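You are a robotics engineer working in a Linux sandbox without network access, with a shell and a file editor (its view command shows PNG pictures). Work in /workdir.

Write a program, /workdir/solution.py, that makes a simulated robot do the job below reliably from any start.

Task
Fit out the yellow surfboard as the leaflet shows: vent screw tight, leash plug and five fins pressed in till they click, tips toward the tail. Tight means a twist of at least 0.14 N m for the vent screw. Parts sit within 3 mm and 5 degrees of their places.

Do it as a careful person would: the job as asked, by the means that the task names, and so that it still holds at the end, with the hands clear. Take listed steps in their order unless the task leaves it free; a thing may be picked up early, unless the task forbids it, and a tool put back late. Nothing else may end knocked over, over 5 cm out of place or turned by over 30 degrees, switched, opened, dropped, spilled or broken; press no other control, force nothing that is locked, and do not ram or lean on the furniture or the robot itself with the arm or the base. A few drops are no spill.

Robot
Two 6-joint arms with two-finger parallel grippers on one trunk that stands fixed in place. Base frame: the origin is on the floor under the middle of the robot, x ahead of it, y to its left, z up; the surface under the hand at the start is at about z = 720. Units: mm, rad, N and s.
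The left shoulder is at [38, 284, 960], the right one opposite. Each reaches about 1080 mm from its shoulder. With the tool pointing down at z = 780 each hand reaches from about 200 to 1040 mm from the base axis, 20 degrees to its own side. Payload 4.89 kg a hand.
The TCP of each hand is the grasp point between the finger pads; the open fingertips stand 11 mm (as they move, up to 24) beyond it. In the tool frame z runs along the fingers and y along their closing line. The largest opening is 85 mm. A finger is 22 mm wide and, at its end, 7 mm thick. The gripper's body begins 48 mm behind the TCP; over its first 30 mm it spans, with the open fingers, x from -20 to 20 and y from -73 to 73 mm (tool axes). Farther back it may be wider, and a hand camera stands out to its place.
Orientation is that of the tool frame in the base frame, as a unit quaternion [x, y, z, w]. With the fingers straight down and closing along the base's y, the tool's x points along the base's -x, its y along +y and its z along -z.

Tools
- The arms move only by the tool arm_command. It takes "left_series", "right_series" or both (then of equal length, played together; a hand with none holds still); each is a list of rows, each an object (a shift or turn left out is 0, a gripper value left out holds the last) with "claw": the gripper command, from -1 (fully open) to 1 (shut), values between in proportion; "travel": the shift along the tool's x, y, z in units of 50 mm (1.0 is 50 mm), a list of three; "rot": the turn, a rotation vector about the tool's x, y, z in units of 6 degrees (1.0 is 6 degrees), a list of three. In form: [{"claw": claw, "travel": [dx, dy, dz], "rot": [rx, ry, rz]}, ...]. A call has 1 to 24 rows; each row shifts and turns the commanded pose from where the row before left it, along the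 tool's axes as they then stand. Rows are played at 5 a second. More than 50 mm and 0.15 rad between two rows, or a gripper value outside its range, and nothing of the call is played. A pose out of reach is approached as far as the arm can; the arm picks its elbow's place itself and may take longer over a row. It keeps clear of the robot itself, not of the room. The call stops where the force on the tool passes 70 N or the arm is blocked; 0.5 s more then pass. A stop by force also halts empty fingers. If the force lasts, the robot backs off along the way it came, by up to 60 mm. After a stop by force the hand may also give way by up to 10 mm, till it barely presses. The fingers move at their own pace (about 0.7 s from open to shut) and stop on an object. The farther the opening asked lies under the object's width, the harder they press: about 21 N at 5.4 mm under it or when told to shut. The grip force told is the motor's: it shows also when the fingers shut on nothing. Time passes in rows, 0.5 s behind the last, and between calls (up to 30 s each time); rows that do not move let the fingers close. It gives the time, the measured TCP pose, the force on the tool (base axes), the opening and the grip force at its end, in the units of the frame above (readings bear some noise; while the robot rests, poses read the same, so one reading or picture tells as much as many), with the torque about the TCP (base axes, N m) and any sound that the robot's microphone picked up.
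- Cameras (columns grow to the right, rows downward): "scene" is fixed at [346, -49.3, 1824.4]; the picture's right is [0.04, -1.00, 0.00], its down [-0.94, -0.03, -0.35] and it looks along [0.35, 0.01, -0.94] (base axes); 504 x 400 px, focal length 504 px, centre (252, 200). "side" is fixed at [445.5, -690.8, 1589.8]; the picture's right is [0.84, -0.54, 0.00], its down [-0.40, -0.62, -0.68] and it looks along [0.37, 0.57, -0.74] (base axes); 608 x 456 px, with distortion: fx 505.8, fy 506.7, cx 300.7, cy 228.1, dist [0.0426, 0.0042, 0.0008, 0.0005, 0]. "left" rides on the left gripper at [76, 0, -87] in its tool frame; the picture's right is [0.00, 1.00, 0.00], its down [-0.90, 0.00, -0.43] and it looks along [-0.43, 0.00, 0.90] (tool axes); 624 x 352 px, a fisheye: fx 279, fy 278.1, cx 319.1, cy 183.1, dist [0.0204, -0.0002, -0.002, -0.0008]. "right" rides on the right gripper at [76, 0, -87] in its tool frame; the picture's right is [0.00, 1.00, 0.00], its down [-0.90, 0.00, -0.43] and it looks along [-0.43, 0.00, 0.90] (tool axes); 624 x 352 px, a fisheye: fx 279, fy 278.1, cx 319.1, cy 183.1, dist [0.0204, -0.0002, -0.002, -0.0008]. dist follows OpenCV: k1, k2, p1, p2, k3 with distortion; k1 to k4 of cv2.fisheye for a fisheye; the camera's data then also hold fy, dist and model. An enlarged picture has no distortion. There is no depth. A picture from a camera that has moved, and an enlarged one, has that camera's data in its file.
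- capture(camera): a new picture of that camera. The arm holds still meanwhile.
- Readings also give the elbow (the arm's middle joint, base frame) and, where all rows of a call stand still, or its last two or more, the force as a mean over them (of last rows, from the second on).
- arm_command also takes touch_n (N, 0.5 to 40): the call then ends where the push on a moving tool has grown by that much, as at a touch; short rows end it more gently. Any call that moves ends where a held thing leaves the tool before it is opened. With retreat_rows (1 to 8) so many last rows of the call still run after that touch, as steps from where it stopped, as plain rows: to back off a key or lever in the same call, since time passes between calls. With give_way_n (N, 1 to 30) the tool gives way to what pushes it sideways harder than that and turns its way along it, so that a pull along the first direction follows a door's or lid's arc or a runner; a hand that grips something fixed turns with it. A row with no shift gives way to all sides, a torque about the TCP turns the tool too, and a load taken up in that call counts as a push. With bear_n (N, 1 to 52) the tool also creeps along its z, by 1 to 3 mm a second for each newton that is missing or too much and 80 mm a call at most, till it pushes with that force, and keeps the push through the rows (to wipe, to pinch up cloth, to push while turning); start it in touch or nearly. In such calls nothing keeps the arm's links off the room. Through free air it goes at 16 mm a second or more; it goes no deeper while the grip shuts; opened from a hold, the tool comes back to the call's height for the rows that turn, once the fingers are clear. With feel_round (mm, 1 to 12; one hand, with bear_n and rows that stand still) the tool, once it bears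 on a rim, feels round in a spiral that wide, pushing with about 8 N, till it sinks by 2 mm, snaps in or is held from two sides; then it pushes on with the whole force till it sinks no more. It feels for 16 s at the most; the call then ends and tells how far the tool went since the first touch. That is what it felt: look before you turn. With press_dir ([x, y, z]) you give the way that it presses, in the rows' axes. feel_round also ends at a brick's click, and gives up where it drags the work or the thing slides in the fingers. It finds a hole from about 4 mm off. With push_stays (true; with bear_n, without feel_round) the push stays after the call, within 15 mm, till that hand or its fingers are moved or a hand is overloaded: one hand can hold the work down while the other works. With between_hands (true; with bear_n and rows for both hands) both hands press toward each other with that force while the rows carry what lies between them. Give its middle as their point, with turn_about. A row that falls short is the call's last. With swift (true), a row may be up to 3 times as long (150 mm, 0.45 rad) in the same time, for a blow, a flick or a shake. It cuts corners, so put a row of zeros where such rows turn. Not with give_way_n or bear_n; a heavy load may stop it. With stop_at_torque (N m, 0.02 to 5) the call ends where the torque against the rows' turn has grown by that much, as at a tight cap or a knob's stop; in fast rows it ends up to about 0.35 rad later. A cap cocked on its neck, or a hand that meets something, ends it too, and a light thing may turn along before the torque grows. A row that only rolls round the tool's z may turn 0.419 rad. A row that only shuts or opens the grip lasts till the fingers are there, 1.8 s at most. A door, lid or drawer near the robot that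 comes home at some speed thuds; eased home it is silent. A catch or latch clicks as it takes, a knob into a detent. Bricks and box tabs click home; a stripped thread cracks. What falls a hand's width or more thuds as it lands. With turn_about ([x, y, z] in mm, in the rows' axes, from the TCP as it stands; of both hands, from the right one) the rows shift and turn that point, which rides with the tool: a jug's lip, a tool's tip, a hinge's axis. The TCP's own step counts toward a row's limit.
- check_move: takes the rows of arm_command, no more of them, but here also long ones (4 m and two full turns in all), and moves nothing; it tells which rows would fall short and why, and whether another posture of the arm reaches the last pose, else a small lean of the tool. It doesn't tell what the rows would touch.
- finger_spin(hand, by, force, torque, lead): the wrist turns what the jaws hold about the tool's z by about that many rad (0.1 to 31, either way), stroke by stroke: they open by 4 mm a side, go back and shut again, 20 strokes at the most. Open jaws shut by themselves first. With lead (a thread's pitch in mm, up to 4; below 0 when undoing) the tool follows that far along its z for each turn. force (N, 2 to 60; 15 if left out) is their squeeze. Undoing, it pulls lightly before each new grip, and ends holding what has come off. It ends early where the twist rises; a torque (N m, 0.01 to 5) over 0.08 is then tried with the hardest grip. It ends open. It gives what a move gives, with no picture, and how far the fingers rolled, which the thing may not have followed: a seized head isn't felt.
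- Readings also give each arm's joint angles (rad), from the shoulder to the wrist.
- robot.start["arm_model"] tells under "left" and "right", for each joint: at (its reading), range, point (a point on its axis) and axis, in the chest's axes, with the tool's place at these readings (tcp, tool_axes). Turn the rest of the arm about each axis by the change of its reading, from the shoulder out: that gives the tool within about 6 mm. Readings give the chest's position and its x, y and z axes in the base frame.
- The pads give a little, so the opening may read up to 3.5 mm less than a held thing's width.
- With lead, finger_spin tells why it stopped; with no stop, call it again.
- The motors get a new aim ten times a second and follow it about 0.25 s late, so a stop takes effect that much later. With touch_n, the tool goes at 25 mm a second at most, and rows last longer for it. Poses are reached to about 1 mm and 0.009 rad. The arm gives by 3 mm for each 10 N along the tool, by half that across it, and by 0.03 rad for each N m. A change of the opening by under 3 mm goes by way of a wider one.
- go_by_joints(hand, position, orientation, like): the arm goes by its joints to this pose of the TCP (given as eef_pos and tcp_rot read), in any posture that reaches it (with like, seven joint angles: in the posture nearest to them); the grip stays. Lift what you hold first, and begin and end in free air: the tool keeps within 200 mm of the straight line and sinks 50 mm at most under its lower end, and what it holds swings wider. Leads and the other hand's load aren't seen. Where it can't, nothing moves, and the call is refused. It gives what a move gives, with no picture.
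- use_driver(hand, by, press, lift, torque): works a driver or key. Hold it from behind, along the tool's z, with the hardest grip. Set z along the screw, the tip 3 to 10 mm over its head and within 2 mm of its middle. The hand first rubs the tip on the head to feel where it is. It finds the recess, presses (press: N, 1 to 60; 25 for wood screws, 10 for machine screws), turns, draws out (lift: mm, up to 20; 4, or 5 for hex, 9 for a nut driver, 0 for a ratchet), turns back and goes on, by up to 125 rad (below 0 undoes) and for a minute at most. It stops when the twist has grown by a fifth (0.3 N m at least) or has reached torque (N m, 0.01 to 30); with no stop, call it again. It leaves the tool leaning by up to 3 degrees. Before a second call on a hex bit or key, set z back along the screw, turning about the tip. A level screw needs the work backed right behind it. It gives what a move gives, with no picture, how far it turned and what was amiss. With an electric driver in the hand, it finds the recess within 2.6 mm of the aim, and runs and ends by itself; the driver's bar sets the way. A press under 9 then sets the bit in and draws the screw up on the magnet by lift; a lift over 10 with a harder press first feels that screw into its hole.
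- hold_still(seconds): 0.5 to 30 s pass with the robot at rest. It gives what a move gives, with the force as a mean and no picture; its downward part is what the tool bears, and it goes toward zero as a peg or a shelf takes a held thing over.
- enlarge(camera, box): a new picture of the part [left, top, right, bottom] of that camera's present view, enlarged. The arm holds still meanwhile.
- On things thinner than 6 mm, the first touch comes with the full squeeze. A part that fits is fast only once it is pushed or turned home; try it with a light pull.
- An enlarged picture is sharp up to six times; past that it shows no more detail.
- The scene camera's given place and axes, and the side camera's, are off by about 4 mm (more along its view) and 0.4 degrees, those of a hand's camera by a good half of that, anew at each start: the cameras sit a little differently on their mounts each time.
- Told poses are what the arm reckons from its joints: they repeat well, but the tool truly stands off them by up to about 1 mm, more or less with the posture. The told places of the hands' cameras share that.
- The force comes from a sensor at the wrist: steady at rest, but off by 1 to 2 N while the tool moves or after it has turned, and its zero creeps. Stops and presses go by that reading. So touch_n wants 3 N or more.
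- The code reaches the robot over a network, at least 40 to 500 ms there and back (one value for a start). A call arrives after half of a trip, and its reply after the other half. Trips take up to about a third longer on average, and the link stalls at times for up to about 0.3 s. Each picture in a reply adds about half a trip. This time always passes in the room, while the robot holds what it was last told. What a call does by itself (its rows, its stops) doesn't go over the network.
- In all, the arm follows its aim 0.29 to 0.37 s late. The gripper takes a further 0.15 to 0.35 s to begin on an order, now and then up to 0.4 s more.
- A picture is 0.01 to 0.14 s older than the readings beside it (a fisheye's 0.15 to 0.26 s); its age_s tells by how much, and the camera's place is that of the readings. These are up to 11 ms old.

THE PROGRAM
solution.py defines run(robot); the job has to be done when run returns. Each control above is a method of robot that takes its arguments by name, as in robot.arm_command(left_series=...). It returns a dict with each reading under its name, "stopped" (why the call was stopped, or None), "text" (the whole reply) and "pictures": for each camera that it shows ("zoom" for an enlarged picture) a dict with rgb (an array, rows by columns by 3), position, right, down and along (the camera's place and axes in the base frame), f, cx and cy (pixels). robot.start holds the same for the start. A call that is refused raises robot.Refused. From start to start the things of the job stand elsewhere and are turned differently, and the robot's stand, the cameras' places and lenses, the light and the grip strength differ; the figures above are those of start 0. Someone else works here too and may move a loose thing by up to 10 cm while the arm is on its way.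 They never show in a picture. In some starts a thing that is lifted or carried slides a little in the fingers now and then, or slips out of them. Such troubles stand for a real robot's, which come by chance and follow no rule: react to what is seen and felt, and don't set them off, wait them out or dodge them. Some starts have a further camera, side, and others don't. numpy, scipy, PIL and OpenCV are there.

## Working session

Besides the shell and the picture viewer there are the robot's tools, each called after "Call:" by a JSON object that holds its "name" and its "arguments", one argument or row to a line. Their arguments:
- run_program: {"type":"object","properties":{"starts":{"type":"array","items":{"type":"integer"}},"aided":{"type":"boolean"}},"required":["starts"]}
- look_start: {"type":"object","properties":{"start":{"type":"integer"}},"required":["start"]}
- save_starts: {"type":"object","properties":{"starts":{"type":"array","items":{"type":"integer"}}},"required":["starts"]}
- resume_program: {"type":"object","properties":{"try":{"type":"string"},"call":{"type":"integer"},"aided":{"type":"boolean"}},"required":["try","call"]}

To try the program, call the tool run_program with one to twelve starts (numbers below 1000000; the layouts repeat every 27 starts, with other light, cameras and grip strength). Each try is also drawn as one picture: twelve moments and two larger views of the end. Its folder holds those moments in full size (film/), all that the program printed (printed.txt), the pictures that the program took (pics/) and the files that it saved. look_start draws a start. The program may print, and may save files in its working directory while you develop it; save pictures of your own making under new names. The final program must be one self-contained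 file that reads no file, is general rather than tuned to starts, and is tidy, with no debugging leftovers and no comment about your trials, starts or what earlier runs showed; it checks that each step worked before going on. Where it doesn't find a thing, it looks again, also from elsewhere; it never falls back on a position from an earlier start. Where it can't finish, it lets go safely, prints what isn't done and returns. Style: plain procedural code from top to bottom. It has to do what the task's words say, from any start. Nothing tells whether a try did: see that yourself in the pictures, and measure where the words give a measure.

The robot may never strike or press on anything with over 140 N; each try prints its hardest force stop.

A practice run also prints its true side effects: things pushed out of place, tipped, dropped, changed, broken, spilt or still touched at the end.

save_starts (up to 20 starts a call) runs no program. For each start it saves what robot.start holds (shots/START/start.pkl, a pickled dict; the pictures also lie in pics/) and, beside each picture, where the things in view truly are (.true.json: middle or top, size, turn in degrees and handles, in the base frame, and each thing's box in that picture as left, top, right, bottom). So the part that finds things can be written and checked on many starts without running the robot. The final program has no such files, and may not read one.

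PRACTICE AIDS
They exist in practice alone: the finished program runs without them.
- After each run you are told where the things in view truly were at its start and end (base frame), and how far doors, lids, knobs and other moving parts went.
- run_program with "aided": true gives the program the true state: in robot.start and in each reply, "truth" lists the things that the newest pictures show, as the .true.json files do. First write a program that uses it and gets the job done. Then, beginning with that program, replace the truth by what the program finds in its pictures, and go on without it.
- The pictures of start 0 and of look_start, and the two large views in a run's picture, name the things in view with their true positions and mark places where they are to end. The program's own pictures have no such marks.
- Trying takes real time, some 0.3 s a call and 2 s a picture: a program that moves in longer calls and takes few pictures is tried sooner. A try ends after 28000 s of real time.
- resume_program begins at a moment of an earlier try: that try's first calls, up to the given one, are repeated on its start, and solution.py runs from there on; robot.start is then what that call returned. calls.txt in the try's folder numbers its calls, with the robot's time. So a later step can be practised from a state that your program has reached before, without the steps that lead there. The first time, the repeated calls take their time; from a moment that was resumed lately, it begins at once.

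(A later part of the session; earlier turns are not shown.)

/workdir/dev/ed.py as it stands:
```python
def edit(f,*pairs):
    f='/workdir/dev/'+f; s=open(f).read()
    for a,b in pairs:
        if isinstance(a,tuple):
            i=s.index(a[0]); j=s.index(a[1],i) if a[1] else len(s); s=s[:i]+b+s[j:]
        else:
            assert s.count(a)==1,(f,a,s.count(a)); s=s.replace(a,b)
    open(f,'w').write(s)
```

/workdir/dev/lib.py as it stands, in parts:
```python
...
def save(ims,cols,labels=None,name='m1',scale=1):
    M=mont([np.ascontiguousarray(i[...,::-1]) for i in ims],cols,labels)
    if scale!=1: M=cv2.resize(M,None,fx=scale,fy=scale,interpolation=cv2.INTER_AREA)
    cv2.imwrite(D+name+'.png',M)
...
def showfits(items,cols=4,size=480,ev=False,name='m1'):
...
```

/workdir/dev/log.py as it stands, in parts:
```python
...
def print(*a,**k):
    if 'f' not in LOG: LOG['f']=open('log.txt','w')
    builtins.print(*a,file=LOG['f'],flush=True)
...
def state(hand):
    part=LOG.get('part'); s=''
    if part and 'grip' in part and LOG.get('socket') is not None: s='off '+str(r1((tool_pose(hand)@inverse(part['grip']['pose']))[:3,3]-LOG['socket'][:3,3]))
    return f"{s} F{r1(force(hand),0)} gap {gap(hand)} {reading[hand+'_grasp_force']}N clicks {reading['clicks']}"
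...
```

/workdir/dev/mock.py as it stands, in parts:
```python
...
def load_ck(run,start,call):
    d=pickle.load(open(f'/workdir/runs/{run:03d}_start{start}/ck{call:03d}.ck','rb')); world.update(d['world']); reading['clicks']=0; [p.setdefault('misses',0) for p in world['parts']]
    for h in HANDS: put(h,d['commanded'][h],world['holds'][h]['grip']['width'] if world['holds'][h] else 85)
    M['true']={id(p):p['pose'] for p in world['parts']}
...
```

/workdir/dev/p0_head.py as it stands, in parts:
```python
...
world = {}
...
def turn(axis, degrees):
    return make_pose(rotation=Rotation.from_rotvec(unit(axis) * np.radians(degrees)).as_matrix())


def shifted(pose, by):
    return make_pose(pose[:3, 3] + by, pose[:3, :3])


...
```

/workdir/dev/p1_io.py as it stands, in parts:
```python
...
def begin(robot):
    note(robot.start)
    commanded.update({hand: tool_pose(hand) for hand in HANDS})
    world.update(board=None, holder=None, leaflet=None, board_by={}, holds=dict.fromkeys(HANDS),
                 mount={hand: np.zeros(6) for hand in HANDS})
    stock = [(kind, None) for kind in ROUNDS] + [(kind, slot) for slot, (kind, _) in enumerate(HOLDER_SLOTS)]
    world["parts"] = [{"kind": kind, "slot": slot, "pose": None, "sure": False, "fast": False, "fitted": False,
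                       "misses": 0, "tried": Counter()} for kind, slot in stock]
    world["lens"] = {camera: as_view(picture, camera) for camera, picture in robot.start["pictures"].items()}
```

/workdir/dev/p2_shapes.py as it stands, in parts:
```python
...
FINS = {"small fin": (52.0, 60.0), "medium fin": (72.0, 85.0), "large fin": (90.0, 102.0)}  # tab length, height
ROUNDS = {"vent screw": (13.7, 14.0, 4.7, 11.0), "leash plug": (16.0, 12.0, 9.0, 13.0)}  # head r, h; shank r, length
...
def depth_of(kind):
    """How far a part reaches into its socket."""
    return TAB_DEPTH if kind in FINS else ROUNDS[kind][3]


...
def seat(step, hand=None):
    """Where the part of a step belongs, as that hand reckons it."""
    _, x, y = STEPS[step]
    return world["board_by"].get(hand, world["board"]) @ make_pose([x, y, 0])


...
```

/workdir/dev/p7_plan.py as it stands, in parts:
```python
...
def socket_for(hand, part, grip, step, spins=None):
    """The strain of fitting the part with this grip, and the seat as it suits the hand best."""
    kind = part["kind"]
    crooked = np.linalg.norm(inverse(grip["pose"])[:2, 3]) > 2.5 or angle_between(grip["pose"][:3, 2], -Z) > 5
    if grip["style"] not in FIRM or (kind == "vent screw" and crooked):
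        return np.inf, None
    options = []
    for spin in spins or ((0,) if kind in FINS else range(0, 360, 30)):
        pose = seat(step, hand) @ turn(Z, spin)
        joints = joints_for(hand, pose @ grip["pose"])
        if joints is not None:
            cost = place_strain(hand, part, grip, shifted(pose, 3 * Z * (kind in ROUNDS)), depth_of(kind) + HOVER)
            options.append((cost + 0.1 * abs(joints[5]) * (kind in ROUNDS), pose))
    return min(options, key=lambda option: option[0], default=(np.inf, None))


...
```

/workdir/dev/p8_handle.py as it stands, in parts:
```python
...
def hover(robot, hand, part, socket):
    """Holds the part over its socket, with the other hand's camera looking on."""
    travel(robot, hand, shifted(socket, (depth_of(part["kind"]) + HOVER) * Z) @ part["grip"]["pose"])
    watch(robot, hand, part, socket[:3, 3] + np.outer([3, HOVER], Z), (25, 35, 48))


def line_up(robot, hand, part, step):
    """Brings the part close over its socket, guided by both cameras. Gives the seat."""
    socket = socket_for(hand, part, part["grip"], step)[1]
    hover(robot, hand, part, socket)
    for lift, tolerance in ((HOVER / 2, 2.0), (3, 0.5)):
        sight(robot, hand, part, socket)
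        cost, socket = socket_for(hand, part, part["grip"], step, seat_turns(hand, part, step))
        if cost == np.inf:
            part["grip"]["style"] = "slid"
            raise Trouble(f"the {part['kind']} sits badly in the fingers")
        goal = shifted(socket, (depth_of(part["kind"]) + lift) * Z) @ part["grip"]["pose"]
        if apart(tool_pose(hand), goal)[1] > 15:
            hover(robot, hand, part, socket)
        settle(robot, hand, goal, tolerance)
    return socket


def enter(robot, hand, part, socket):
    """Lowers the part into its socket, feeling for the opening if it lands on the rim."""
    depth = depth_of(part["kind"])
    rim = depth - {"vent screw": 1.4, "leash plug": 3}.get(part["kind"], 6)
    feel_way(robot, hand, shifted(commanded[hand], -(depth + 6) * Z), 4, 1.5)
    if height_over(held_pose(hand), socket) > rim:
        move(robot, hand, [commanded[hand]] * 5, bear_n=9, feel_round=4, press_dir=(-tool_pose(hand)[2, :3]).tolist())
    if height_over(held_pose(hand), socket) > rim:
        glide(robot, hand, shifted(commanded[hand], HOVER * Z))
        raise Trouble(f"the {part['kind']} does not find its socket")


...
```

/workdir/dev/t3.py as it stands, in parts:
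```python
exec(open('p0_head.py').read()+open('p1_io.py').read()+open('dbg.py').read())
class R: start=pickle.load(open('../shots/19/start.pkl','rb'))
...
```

```bash
cd /workdir/dev; python3 - <<'E'
from ed import edit
edit('p7_plan.py',
('''    """The strain of fitting the part with this grip, and the seat as it suits the hand best."""''',
 '''    """The strain of fitting the part with this grip, and the seat as it suits the hand best.

    A fin that is already in the hand may lean a little if the arm would fall short otherwise.
    """'''),
('''    options = []
    for spin in spins or ((0,) if kind in FINS else range(0, 360, 30)):
        pose = seat(step, hand) @ turn(Z, spin)
''','''    options, leans = [], (0, 1.5, -1.5) if kind in FINS and grip is part["grip"] else (0,)
    for spin, lean in product(spins or ((0,) if kind in FINS else range(0, 360, 30)), leans):
        pose = seat(step, hand) @ turn(Z, spin) @ turn(X, lean)
'''),
('''options.append((cost + 0.1 * abs(joints[5]) * (kind in ROUNDS), pose))''','''options.append((cost + abs(lean) + 0.1 * abs(joints[5]) * (kind in ROUNDS), pose))'''))
edit('p1_io.py',('''"pose": None, "sure": False, "fast": False, "fitted": False,
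                       "misses": 0,''','''"pose": None, "grip": None, "sure": False, "fast": False,
                       "fitted": False, "misses": 0,'''))
edit('p8_handle.py',
('''    socket = socket_for(hand, part, part["grip"], step)[1]
    hover(robot, hand, part, socket)
''','''    socket = socket_for(hand, part, part["grip"], step)[1]
    # A fin is aimed a little toward the nose: a tab that lands on the slot's rear rim pivots and jams.
    ahead = 0.008 * FINS[part["kind"]][0] if part["kind"] in FINS else 0
    hover(robot, hand, part, socket)
'''),
('''        goal = shifted(socket, (depth_of(part["kind"]) + lift) * Z) @ part["grip"]["pose"]
''','''        goal = shifted(socket, (depth_of(part["kind"]) + lift) * Z - ahead * socket[:3, 0]) @ part["grip"]["pose"]
'''),
('''"leash plug": 3}.get(part["kind"], 6)''','''"leash plug": 3}.get(part["kind"], 9)'''))
E
sed -i "s/\[p.setdefault('misses',0) for p in world\['parts'\]\]/[(p.setdefault('misses',0),p.setdefault('grip',None)) for p in world['parts']]/" mock.py; sed -i "s/if part and 'grip' in part and/if part and part.get('grip') and/" log.py
cat > t31.py <<'E'
exec(open('/workdir/dev/mock.py').read().rsplit("if __name__",1)[0])
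for ck in (202,208,237,245,275,279,308):
    load_ck(25,117,ck); part=world['parts'][5]; part['grip']['style']='faces'; c,p=socket_for('left',part,part['grip'],5); print(ck,round(c,2),p is not None and p[:3,2])
E
python3 t31.py; cd ../runs; sed -n '/FITTED 0/,/FITTED 2/p' 025_start118/log.txt | grep -v "reg \[" | cut -c1-170 | head -64; sed -n '/FITTED 5/,/FITTED 6/p' 025_start118/log.txt | grep -v "reg \[" | cut -c1-200 | sed -n 10,30p
```

```text
202 0.68 [ 0. -0.  1.]
208 1.97 [-0.03 -0.    1.  ]
237 0.58 [ 0. -0.  1.]
245 2.02 [-0.03 -0.    1.  ]
275 0.58 [ 0. -0.  1.]
279 2.06 [-0.03 -0.    1.  ]
308 0.58 [ 0. -0.  1.]
[327s #75] == FITTED 0
[327s #75] -- step 1 leash plug real 580s
[338s #79]   fit v012_measure share 0.66 [700.6, -553.3, 736.4] yaw1 tilt89.6 vs guess [-0.5, -22.5, 3.1] [26.0, 21.6, 100.6] 0.6s 
[338s #79]   fit v013_measure share 0.66 [703.8, -557.3, 734.9] yaw-94 tilt90.0 vs guess [4.8, -3.0, -1.1] [-0.0, -0.0, -87.4] 0.5s 
[338s #79] grip leash plug right lean 45 -1 4 0 w32 cost 1.6 tilt 45 at [-5.1, 0.0, 11.1] 5.5s
[352s #82]   confirm v014_confirm share 0.52 [-1.4, 0.6, -0.2] 
[355s #84]    move right 5   F[-0.0, -0.0, 1.0] gap 44.5 0.2N clicks 0 
Setback: the fingers missed the leash plug.
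[360s #87] -- step 1 leash plug real 630s
[366s #91]   fit v015_measure share 0.53 [684.7, -556.1, 734.4] yaw75 tilt58.8 vs guess [-17.7, 0.6, -0.3] [31.2, -2.9, -19.0] 0.7s 
[366s #91]   fit v016_measure share 0.56 [684.8, -556.0, 734.3] yaw73 tilt59.9 vs guess [-4.1, -2.3, -1.7] [-6.2, -42.5, 158.2] 0.6s 
[378s #94]   candidates scene leash plug [[690.0, -520.0, 732.0], [855.0, -490.0, 732.0], [505.0, -505.0, 732.0], [785.0, -245.0, 754.0]] 
[385s #98]   fit v017_measure share 0.66 [706.2, -512.7, 734.6] yaw-90 tilt60.9 vs guess [0.6, 0.3, 0.8] [0.4, -2.7, 10.5] 0.5s 
[385s #98]   fit v018_measure share 0.66 [705.3, -512.8, 734.8] yaw-100 tilt60.0 vs guess [-0.4, 0.2, 1.0] [0.0, -0.0, 4.6] 0.5s 
[385s #98] grip leash plug right axial w32 cost 0.1 tilt 60 at [0.0, 0.0, 14.4] 0.1s
[393s #101]   confirm v019_confirm share 0.44 [-0.1, 0.3, 0.2] 
Setback: the leash plug is not where it was seen.
[393s #101] -- step 1 leash plug real 678s
[400s #105]   fit v020_measure share 0.42 [686.2, -503.5, 736.1] yaw178 tilt88.5 vs guess [-19.1, 9.4, 1.3] [19.0, -24.7, -82.1] 0.5s 
[400s #105]   fit v021_measure share 0.43 [686.5, -503.3, 735.9] yaw-179 tilt90.0 vs guess [2.8, 23.7, 2.0] [-23.7, -23.1, 86.2] 0.4s 
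[407s #107]   candidates scene leash plug [[695.0, -520.0, 732.0], [860.0, -495.0, 732.0], [505.0, -505.0, 732.0], [785.0, -245.0, 754.0]] 
[414s #111]   fit v022_measure share 0.35 [714.4, -538.4, 734.0] yaw-62 tilt85.1 vs guess [23.2, -9.9, 0.1] [-12.5, 34.8, -165.8] 0.3s 
[414s #111]   fit v023_measure share 0.39 [714.6, -538.5, 733.7] yaw136 tilt90.0 vs guess [23.4, -10.0, -0.2] [-15.6, 41.1, -163.0] 0.4s 
[422s #115]   fit v024_measure share 0.57 [860.8, -488.9, 734.3] yaw75 tilt60.7 vs guess [-5.2, -0.3, 0.4] [-0.9, -2.2, -11.1] 0.3s 
[422s #115]   fit v025_measure share 0.60 [858.3, -489.4, 735.2] yaw105 tilt59.9 vs guess [-7.7, -0.8, 1.4] [0.1, 0.0, 15.1] 0.3s 
[422s #116]   candidates side leash plug [[965.0, -345.0, 732.0], [790.0, -240.0, 754.0], [455.0, 220.0, 732.0], [790.0, -560.0, 732.0]] 
[431s #120]   fit v026_measure share 0.44 [988.3, -334.8, 731.9] yaw165 tilt63.5 vs guess [15.9, -10.1, -4.1] [-0.7, 26.9, -31.9] 0.4s 
[431s #120]   fit v027_measure share 0.44 [983.4, -324.6, 733.2] yaw-7 tilt60.0 vs guess [11.0, 0.2, -2.8] [-41.7, -3.0, 153.4] 0.5s 
[440s #124]   fit v028_measure share 0.28 [775.1, -217.7, 758.7] yaw179 tilt100.5 vs guess [-9.3, 0.7, 2.8] [6.0, 40.2, 11.6] 0.4s 
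[440s #124]   fit v029_measure share 0.29 [793.7, -221.7, 756.1] yaw157 tilt60.0 vs guess [9.2, -3.3, 0.2] [0.0, -0.0, 172.0] 0.3s 
[449s #127]   candidates right leash plug [[690.0, -225.0, 754.0], [785.0, -245.0, 754.0], [595.0, -520.0, 732.0], [900.0, 15.0, 732.0]] 
[455s #131]   fit v030_measure share 0.26 [681.5, -240.7, 758.0] yaw-14 tilt58.3 vs guess [-0.0, 0.1, 2.2] [-6.7, -0.8, 10.9] 0.3s 
[455s #131]   fit v031_measure share 0.24 [682.5, -242.1, 756.3] yaw-5 tilt60.0 vs guess [1.0, -1.2, 0.4] [0.0, 0.0, 9.7] 0.3s 
[460s #133]   candidates right leash plug [[895.0, 15.0, 732.0], [790.0, -240.0, 754.0], [930.0, -520.0, 732.0], [1005.0, -495.0, 732.0]] 
[471s #137]   fit v032_measure share 0.91 [883.4, 14.7, 734.1] yaw0 tilt0.7 vs guess [0.4, 1.2, 1.1] [0.7, 0.1, 0.0] 0.4s 
[471s #137]   fit v033_measure share 0.90 [883.4, 14.6, 734.0] yaw-3 tilt0.1 vs guess [0.4, 1.1, 1.0] [0.1, 0.0, -2.5] 0.3s 
[471s #137] grip leash plug left axial w32 cost 0.1 tilt 0 at [0.0, 0.0, 14.4] 0.3s
[477s #140]   confirm v034_confirm share 0.93 [0.3, 0.2, -0.0] 
[481s #142]    move left 5   F[-1.0, 0.0, 0.0] gap 48.0 0.1N clicks 0 
[484s #144]    move left 9   F[0.0, -0.0, -0.0] gap 31.6 38.8N clicks 0 
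[484s #144]   holds left  F[0.0, -0.0, -0.0] gap 31.6 38.8N clicks 0
[484s #144] -- step 1 leash plug real 815s
[484s #144] insert left leash plug
[493s #146]   watch from [41.0, -223.0, 159.0] 0.8s
[493s #148]   fit v035_sight share 0.89 [729.4, 30.6, 815.5] yaw-30 tilt0.6 vs guess [-0.3, -0.8, -0.5] [-0.5, 0.5, -0.0] 0.1s 
[493s #148]   bar 26.1
[501s #150]   watch from [125.0, -217.0, 119.0] 0.9s
[502s #153]   fit v036_sight share 0.92 [728.1, 30.5, 805.9] yaw90 tilt0.5 vs guess [-1.4, -0.1, 0.0] [-0.0, 0.5, 0.0] 0.1s 
[502s #153]   bar 0.8
[504s #154]   lined up left off [-0.1, 0.3, 16.0] F[0.0, 6.0, -0.0] gap 31.6 39.0N clicks 0
[506s #155]    move left 4 STOP off [0.1, 0.4, 5.7] F[0.0, -1.0, -3.0] gap 31.6 38.5N clicks 0 
[510s #156]    move left 18 STOP off [0.2, 0.2, -1.1] F[-0.0, 0.0, 1.0] gap 31.6 39.2N clicks 1 ['heard: snap']
[514s #161]   fit v037_withdraw share 0.93 [729.5, 31.1, 782.0] yaw90 tilt0.3 vs guess [0.1, 0.2, -0.9] [-0.1, -0.3, 0.0] 0.1s 
[514s #161] -- step 1 leash plug real 867s
[514s #161] == FITTED 1
[514s #161] -- step 2 small fin real 867s
[526s #166]   fit v038_examine_holder share 0.68 [757.2, -192.2, 741.6] yaw-106 tilt0.3 vs guess [0.2, 0.5, -0.5] [-0.1, -0.1, -0.2] 0.6s 
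[526s #166] grip small fin left faces w6 cost 1.3 tilt 30 at [2.6, 0.0, 28.8] 4.0s
[548s #171]   confirm v039_confirm share 0.95 [0.4, -0.2, 0.1] 
[552s #173]    move left 5   F[-0.0, 0.0, -0.0] gap 20.4 0.1N clicks 1 
[555s #175]    move left 9   F[1.0, 0.0, -1.0] gap 5.6 37.0N clicks 1 
[555s #175]   holds left  F[1.0, 0.0, -1.0] gap 5.6 37.0N clicks 1
[555s #175] -- step 2 small fin real 939s
[555s #175] insert left small fin
[797s #287]   route left [453.6, 224.5, 893.5] yaw-160 tilt140.4 49 4.1s
[814s #290]   watch from [-239.0, -87.0, 118.0] 4.4s
[814s #292]   fit v060_sight share 0.72 [585.6, 279.6, 811.7] yaw-91 tilt0.9 vs guess [-1.1, 6.3, -2.6] [0.4, 0.8, 0.1] 0.1s 
[815s #295]   fit v061_sight share 0.71 [585.7, 273.1, 805.5] yaw-89 tilt1.3 vs guess [0.2, 1.0, 0.1] [1.1, -0.4, 0.9] 0.1s 
[818s #297]   lined up right off [-0.3, -0.1, 17.4] F[0.0, 0.0, -0.0] gap 5.6 36.8N clicks 5
[820s #298]    move right 4 STOP off [0.1, 0.5, 15.5] F[0.0, -0.0, -0.0] gap 5.6 37.2N clicks 5 
[828s #299]    move right FEEL STOP off [-2.3, -0.3, 8.3] F[0.0, -0.0, 1.0] gap 6.0 36.8N clicks 5 ['the right tool went since the first touch: [-2.7, 2.0, -7.0]', 'stopped in row 5 (right hand): it s
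Setback: the large fin does not find its socket.
[828s #300] -- step 6 large fin real 1417s
[828s #300] insert right large fin
[832s #302]   watch from [-240.0, -87.0, 119.0] 0.5s
[832s #304]   fit v062_sight share 0.61 [585.2, 271.5, 815.1] yaw-90 tilt4.8 vs guess [0.3, -0.9, -1.6] [-4.7, 0.6, 0.2] 0.1s 
[832s #304]   fit v063_sight share 0.71 [584.8, 271.9, 815.2] yaw-91 tilt5.5 vs guess [-0.1, -0.4, -1.5] [-5.4, 0.3, -0.8] 0.8s 
[836s #307]   fit v064_sight share 0.68 [585.3, 273.1, 806.8] yaw-90 tilt0.7 vs guess [-0.0, 0.8, -0.1] [0.4, -0.3, 0.4] 0.1s 
[836s #307]   fit v065_sight share 0.74 [585.4, 273.0, 806.6] yaw-90 tilt1.3 vs guess [0.1, 0.7, -0.3] [0.9, -0.4, 0.6] 0.6s 
[841s #309]   lined up right off [0.1, -0.7, 17.4] F[0.0, -1.0, -0.0] gap 5.6 37.3N clicks 5
[843s #310]    move right 4 STOP off [-0.0, -0.4, 15.4] F[-0.0, 0.0, 1.0] gap 5.6 36.5N clicks 5 
[849s #311]    move right FEEL STOP off [-2.0, 0.1, 1.0] F[-0.0, 2.0, 1.0] gap 5.6 36.6N clicks 6 ['the right tool went since the first touch: [-1.7, -0.2, -14.2]', 'heard: snap', 'stopped in row 5 (r
[853s #316]   fit v066_withdraw share 0.82 [585.0, 272.8, 782.6] yaw-91 tilt0.4 vs guess [0.2, 0.5, 0.4] [0.3, 0.3, -0.7] 0.1s 
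[853s #316] -- step 6 large fin real 1464s
[853s #316] == FITTED 6
```

```bash
cd /workdir/runs; sed -n '1,/step 0/p' 025_start111/log.txt | cut -c1-170 | grep -v board | head -30;  sed -n '/FITTED 0/,/FITTED 1/p' 025_start111/log.txt | grep -v "reg \[" | cut -c1-190 | head -75
```

```text
[6s #3] survey ['[775.0, 75.0, 782.0] yaw-90 tilt0.0', '[785.0, -85.0, 742.0] yaw-93 tilt0.0', '[970.0, -140.0, 720.0] yaw6 tilt0.0'] 8.7s
[71s #27]   fit v001_examine_holder share 0.72 [785.5, -77.0, 742.4] yaw-92 tilt0.1 vs guess [0.5, 8.0, 0.4] [-0.1, 0.0, 1.3] 0.6s 
[79s #29]   candidates scene leash plug [[825.0, -125.0, 754.0], [785.0, -10.0, 754.0], [600.0, -20.0, 732.0], [725.0, -125.0, 754.0]] 
[89s #33]   fit v002_measure share 0.35 [825.6, -139.4, 756.5] yaw103 tilt80.5 vs guess [2.1, -8.4, -1.5] [6.3, 8.2, -78.5] 0.5s 
[89s #33]   fit v003_measure share 0.31 [825.8, -139.3, 756.8] yaw105 tilt90.0 vs guess [2.3, -8.3, -1.2] [0.0, 0.0, -78.2] 0.6s 
[108s #38]   fit v004_measure share 0.50 [780.6, -30.4, 759.0] yaw16 tilt81.2 vs guess [-11.9, -6.9, 1.0] [12.5, 1.6, -161.6] 0.6s 
[108s #38]   fit v005_measure share 0.46 [794.9, -22.0, 758.1] yaw17 tilt90.0 vs guess [2.4, 1.5, 0.1] [0.0, -0.0, 19.4] 0.6s 
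[108s #39]   candidates side leash plug [[515.0, 35.0, 732.0], [745.0, 0.0, 754.0], [515.0, 230.0, 732.0], [795.0, -5.0, 754.0]] 
[118s #43]   fit v006_measure share 0.38 [490.5, 18.8, 739.6] yaw165 tilt90.7 vs guess [-21.0, -13.9, 5.8] [41.4, 0.1, 145.7] 0.6s 
[118s #43]   fit v007_measure share 0.38 [490.3, 19.3, 738.4] yaw-135 tilt90.0 vs guess [-21.2, -13.4, 4.6] [40.6, 0.5, 146.7] 0.6s 
[129s #47]   fit v008_measure share 0.51 [749.5, -21.0, 755.9] yaw150 tilt66.5 vs guess [3.4, 0.0, 0.0] [-1.3, -6.4, -29.2] 0.5s 
[129s #47]   fit v009_measure share 0.42 [729.1, -23.0, 754.1] yaw15 tilt60.0 vs guess [-17.0, -2.0, -1.7] [-0.0, 0.0, -165.0] 0.6s 
[141s #50]   candidates right leash plug [[790.0, 0.0, 754.0], [870.0, -10.0, 754.0], [830.0, -115.0, 754.0], [740.0, 5.0, 754.0]] 
[152s #54]   fit v010_measure share 0.59 [874.9, 13.5, 758.3] yaw89 tilt90.5 vs guess [-6.4, 30.8, 2.4] [18.9, 31.7, -118.4] 0.6s 
[152s #54]   fit v011_measure share 0.61 [886.2, -17.1, 756.5] yaw14 tilt60.0 vs guess [4.9, 0.2, 0.6] [-0.0, -0.0, -15.7] 0.6s 
[166s #57]   candidates scene vent screw [[890.0, -270.0, 732.0], [730.0, -30.0, 754.0], [785.0, -90.0, 754.0], [780.0, -55.0, 754.0]] 
[175s #61]   fit v012_measure share 0.92 [888.6, -260.1, 733.2] yaw0 tilt3.2 vs guess [0.1, -0.6, 2.2] [-3.1, -1.1, 0.0] 0.4s 
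[175s #61]   fit v013_measure share 0.90 [888.5, -259.7, 733.1] yaw0 tilt0.2 vs guess [-0.0, -0.2, 2.1] [-0.1, -0.1, 0.2] 0.4s 
[175s #61] -- step 0 vent screw real 303s
[464s #117] == FITTED 0
[464s #117] -- step 1 leash plug real 721s
[480s #123]   fit v024_measure share 0.59 [900.2, -11.1, 757.3] yaw-169 tilt84.0 vs guess [14.0, 5.9, 0.8] [-35.6, -6.2, 169.5] 0.5s 
[480s #123]   fit v025_measure share 0.55 [885.7, -14.6, 755.9] yaw37 tilt60.0 vs guess [-13.0, -5.0, 0.1] [-0.0, -0.0, -128.2] 0.4s 
[488s #125]   candidates scene leash plug [[825.0, -125.0, 754.0], [785.0, -10.0, 754.0], [870.0, -5.0, 754.0], [600.0, -20.0, 732.0]] 
[496s #129]   fit v026_measure share 0.26 [821.6, -140.3, 752.3] yaw-75 tilt59.2 vs guess [4.5, 3.8, -3.6] [-1.8, 1.3, -26.6] 0.4s 
[496s #129]   fit v027_measure share 0.28 [822.0, -140.3, 754.9] yaw-73 tilt60.0 vs guess [4.9, 3.8, -1.0] [-0.0, -0.0, -27.7] 0.4s 
[513s #134]   fit v028_measure share 0.52 [795.9, -31.3, 757.4] yaw165 tilt73.5 vs guess [2.0, 0.5, -0.6] [4.3, 16.0, -0.1] 0.4s 
[513s #134]   fit v029_measure share 0.54 [794.3, -32.3, 757.8] yaw162 tilt90.0 vs guess [0.4, -0.5, -0.2] [0.0, 0.0, 2.7] 0.3s 
[513s #135]   candidates side leash plug [[750.0, -5.0, 754.0], [795.0, -5.0, 754.0], [835.0, -120.0, 754.0], [515.0, -315.0, 732.0]] 
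[523s #139]   fit v030_measure share 0.59 [730.7, -27.5, 756.7] yaw34 tilt76.1 vs guess [-38.8, -39.0, -1.3] [13.9, -5.6, -67.0] 0.4s 
[523s #139]   fit v031_measure share 0.51 [730.9, -24.6, 756.5] yaw7 tilt60.0 vs guess [-38.6, -36.1, -1.5] [24.5, -21.8, -81.4] 0.4s 
[529s #141]   candidates left leash plug [[830.0, -105.0, 754.0], [875.0, 0.0, 754.0], [780.0, 5.0, 754.0], [865.0, -70.0, 754.0]] 
[536s #145]   fit v032_measure share 0.22 [817.0, -117.3, 755.6] yaw-180 tilt174.0 vs guess [-33.9, -14.6, -2.4] [126.5, 14.2, 114.9] 0.5s 
[536s #145]   fit v033_measure share 0.18 [818.1, -118.6, 754.7] yaw179 tilt180.0 vs guess [-32.8, -15.9, -3.3] [118.9, 14.1, 118.4] 0.4s 
[546s #149]   fit v034_measure share 0.58 [889.5, -22.2, 754.6] yaw75 tilt65.7 vs guess [-3.5, -5.7, -3.4] [22.3, 16.9, -102.6] 0.6s 
[546s #149]   fit v035_measure share 0.60 [883.1, -17.8, 755.6] yaw30 tilt60.0 vs guess [-9.9, -1.3, -2.4] [39.1, 10.4, -145.7] 0.5s 
[561s #152]   candidates right leash plug [[820.0, -50.0, 754.0], [765.0, -40.0, 754.0], [780.0, 5.0, 754.0], [725.0, -110.0, 754.0]] 
[578s #157]   fit v036_measure share 0.29 [800.7, -46.1, 759.4] yaw166 tilt88.8 vs guess [-1.2, 0.2, 1.4] [0.3, 1.2, 2.3] 0.5s 
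[578s #157]   fit v037_measure share 0.27 [802.2, -31.2, 757.7] yaw-158 tilt90.0 vs guess [0.3, 15.1, -0.3] [-0.0, 0.0, 33.4] 0.5s 
[587s #161]   fit v038_measure share 0.46 [789.3, -55.1, 752.4] yaw170 tilt77.8 vs guess [0.7, -0.1, -3.5] [-5.9, -17.0, -21.1] 0.5s 
[587s #161]   fit v039_measure share 0.35 [757.3, -39.1, 755.0] yaw-164 tilt60.0 vs guess [-31.3, 15.9, -0.8] [-0.0, 0.0, 15.8] 0.5s 
[600s #164]   candidates right leash plug [[780.0, 0.0, 754.0], [870.0, -10.0, 754.0], [825.0, -115.0, 754.0], [740.0, 5.0, 754.0]] 
[609s #167]   candidates left leash plug [[760.0, -45.0, 754.0], [790.0, -110.0, 754.0], [935.0, -135.0, 732.0], [685.0, 5.0, 754.0]] 
[619s #171]   fit v040_measure share 0.39 [792.4, -86.9, 758.2] yaw14 tilt97.8 vs guess [-0.7, 2.9, 0.2] [-11.6, -3.1, 176.6] 0.5s 
[619s #171]   fit v041_measure share 0.39 [791.6, -88.1, 756.2] yaw0 tilt60.0 vs guess [-1.5, 1.7, -1.8] [4.0, -29.8, -14.6] 0.5s 
[629s #174]   candidates right leash plug [[780.0, 0.0, 754.0], [825.0, -115.0, 754.0], [740.0, 5.0, 754.0], [610.0, -5.0, 732.0]] 
Setback: the leash plug is nowhere to be seen.
[629s #174] -- step 1 leash plug real 958s
[633s #176]   candidates scene leash plug [[825.0, -125.0, 754.0], [600.0, -20.0, 732.0], [870.0, -5.0, 754.0], [725.0, -130.0, 754.0]] 
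[643s #180]   fit v042_measure share 0.33 [820.4, -149.4, 758.4] yaw91 tilt85.2 vs guess [0.7, -0.5, 0.4] [4.8, -0.6, 16.9] 0.6s 
[643s #180]   fit v043_measure share 0.29 [820.2, -149.0, 758.3] yaw-140 tilt90.0 vs guess [0.5, -0.1, 0.3] [-0.0, 0.0, 12.6] 0.5s 
[662s #185]   fit v044_measure share 0.96 [598.0, -8.9, 732.7] yaw-0 tilt0.6 vs guess [-0.5, 0.6, -0.3] [-0.6, 0.1, 0.0] 0.6s 
[662s #185]   fit v045_measure share 0.96 [598.0, -8.8, 732.6] yaw-2 tilt0.1 vs guess [-0.5, 0.7, -0.4] [-0.1, 0.0, -1.8] 0.6s 
[662s #185] grip leash plug right axial w32 cost 0.1 tilt 0 at [0.0, 0.0, 14.4] 1.0s
[681s #190]   confirm v046_confirm share 0.08 [1.4, 1.2, 0.8] 
Setback: the leash plug is not where it was seen.
[681s #190] -- step 1 leash plug real 1029s
[697s #195]   fit v047_measure share 0.21 [613.7, -27.7, 737.0] yaw-75 tilt59.8 vs guess [15.6, -18.9, 4.3] [11.1, 73.3, -118.4] 0.7s 
[697s #195]   fit v048_measure share 0.23 [613.3, -28.0, 735.7] yaw-75 tilt60.0 vs guess [-0.5, -0.7, 1.8] [0.0, -0.0, 0.3] 0.6s 
[706s #197]   candidates scene leash plug [[600.0, -70.0, 732.0], [780.0, -10.0, 754.0], [825.0, -125.0, 754.0], [725.0, -120.0, 754.0]] 
[719s #202]   fit v049_measure share 0.95 [608.0, -60.2, 732.6] yaw-0 tilt0.5 vs guess [0.5, 0.8, -0.4] [-0.5, 0.1, 0.0] 0.6s 
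[719s #202]   fit v050_measure share 0.96 [608.0, -60.1, 732.6] yaw-2 tilt0.1 vs guess [0.5, 0.9, -0.4] [-0.1, 0.0, -1.5] 0.6s 
[719s #202] grip leash plug right axial w32 cost 0.1 tilt 0 at [0.0, 0.0, 14.4] 0.3s
[735s #206]   confirm v051_confirm share 0.97 [0.5, 2.2, 1.1] 
[740s #208]    move right 5   F[-0.0, -0.0, 0.0] gap 48.0 0.1N clicks 0 
[744s #210]    move right 9   F[0.0, 1.0, -0.0] gap 31.9 39.2N clicks 0 
[744s #210]   holds right  F[0.0, 1.0, -0.0] gap 31.9 39.2N clicks 0
[744s #210] -- step 1 leash plug real 1104s
[744s #210] insert right leash plug
[753s #212]   watch from [45.0, 246.0, 118.0] 0.9s
[753s #214]   fit v052_sight share 0.90 [778.1, 82.2, 816.7] yaw30 tilt0.6 vs guess [-1.2, 0.3, 0.5] [-0.4, 0.1, -0.0] 0.1s 
[753s #214]   bar 69.0
[755s #217]   fit v053_sight share 0.90 [779.1, 81.9, 806.4] yaw89 tilt0.7 vs guess [-0.1, -0.8, -0.1] [-0.3, 0.6, 0.1] 0.1s 
[755s #217]   bar 0.6
[758s #218]   lined up right off [-0.1, -0.5, 16.4] F[1.0, 0.0, -1.0] gap 31.9 38.3N clicks 0
[760s #219]    move right 4 STOP off [-0.2, 0.2, 7.7] F[1.0, 0.0, 0.0] gap 31.9 39.3N clicks 0 
[764s #220]    move right 18 STOP off [0.1, 0.0, -1.2] F[-0.0, 0.0, 1.0] gap 31.9 38.7N clicks 1 ['heard: snap']
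[768s #225]   fit v054_withdraw share 0.93 [779.1, 83.0, 783.0] yaw90 tilt0.3 vs guess [0.0, 0.7, -1.0] [0.2, 0.2, -0.0] 0.1s 
[768s #225] -- step 1 leash plug real 1141s
[768s #225] == FITTED 1
```

```bash
cd /workdir/dev; cat > t32.py <<'E'
exec(open('/workdir/dev/lib.py').read())
showfits([(25,118,12),(25,118,17),(25,118,25),(25,111,11),(25,111,30),(25,111,44)],cols=4,size=340)
import vis
ims=[];L=[]
for st in (111,118):
    F=sorted(glob.glob(f'/workdir/runs/025_start{st}/pics/*_scene.png'))[1]; I=cv2.imread(F)[...,::-1]; ims.append(cv2.resize(I[60:330,130:490],None,fx=1.9,fy=1.9,interpolation=cv2.INTER_CUBIC)); L.append(F[-26:])
save(ims,2,L,'m2')
E
python3 t32.py; sed -n '1,/step 0/p' ../runs/025_start118/log.txt | cut -c1-150 | grep -v board | head -12
```

```text
[5s #3] survey ['[725.0, 30.0, 782.0] yaw-90 tilt0.0', '[755.0, -195.0, 742.0] yaw-108 tilt0.0', '[960.0, -140.0, 720.0] yaw3 tilt0.0'] 7.2s
[56s #25]   fit v001_examine_holder share 0.67 [757.0, -192.7, 742.1] yaw-106 tilt0.1 vs guess [2.0, 2.3, 0.1] [-0.1, -0.1, 1.9] 0.7s 
[61s #27]   candidates scene leash plug [[690.0, -520.0, 732.0], [855.0, -495.0, 732.0], [670.0, -100.0, 754.0], [785.0, -245.0, 754.0]] 
[68s #31]   fit v002_measure share 0.62 [702.5, -531.2, 732.5] yaw-90 tilt62.6 vs guess [1.3, -0.2, -1.4] [2.4, -1.7, 12.7] 0.7s 
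[68s #31]   fit v003_measure share 0.64 [701.0, -530.8, 733.3] yaw-102 tilt60.0 vs guess [-0.1, 0.2, -0.6] [0.0, -0.0, 3.1] 0.7s 
[75s #33]   candidates scene vent screw [[615.0, -320.0, 732.0], [750.0, -200.0, 754.0]] 
[82s #37]   fit v004_measure share 0.92 [620.1, -315.9, 734.0] yaw-180 tilt179.5 vs guess [-0.9, -0.4, -0.0] [-0.3, -0.4, -0.0] 0.5s 
[82s #37]   fit v005_measure share 0.92 [620.1, -315.9, 734.0] yaw179 tilt179.9 vs guess [-0.9, -0.4, 0.0] [-0.0, -0.1, -0.9] 0.6s 
[82s #37] -- step 0 vent screw real 173s
```

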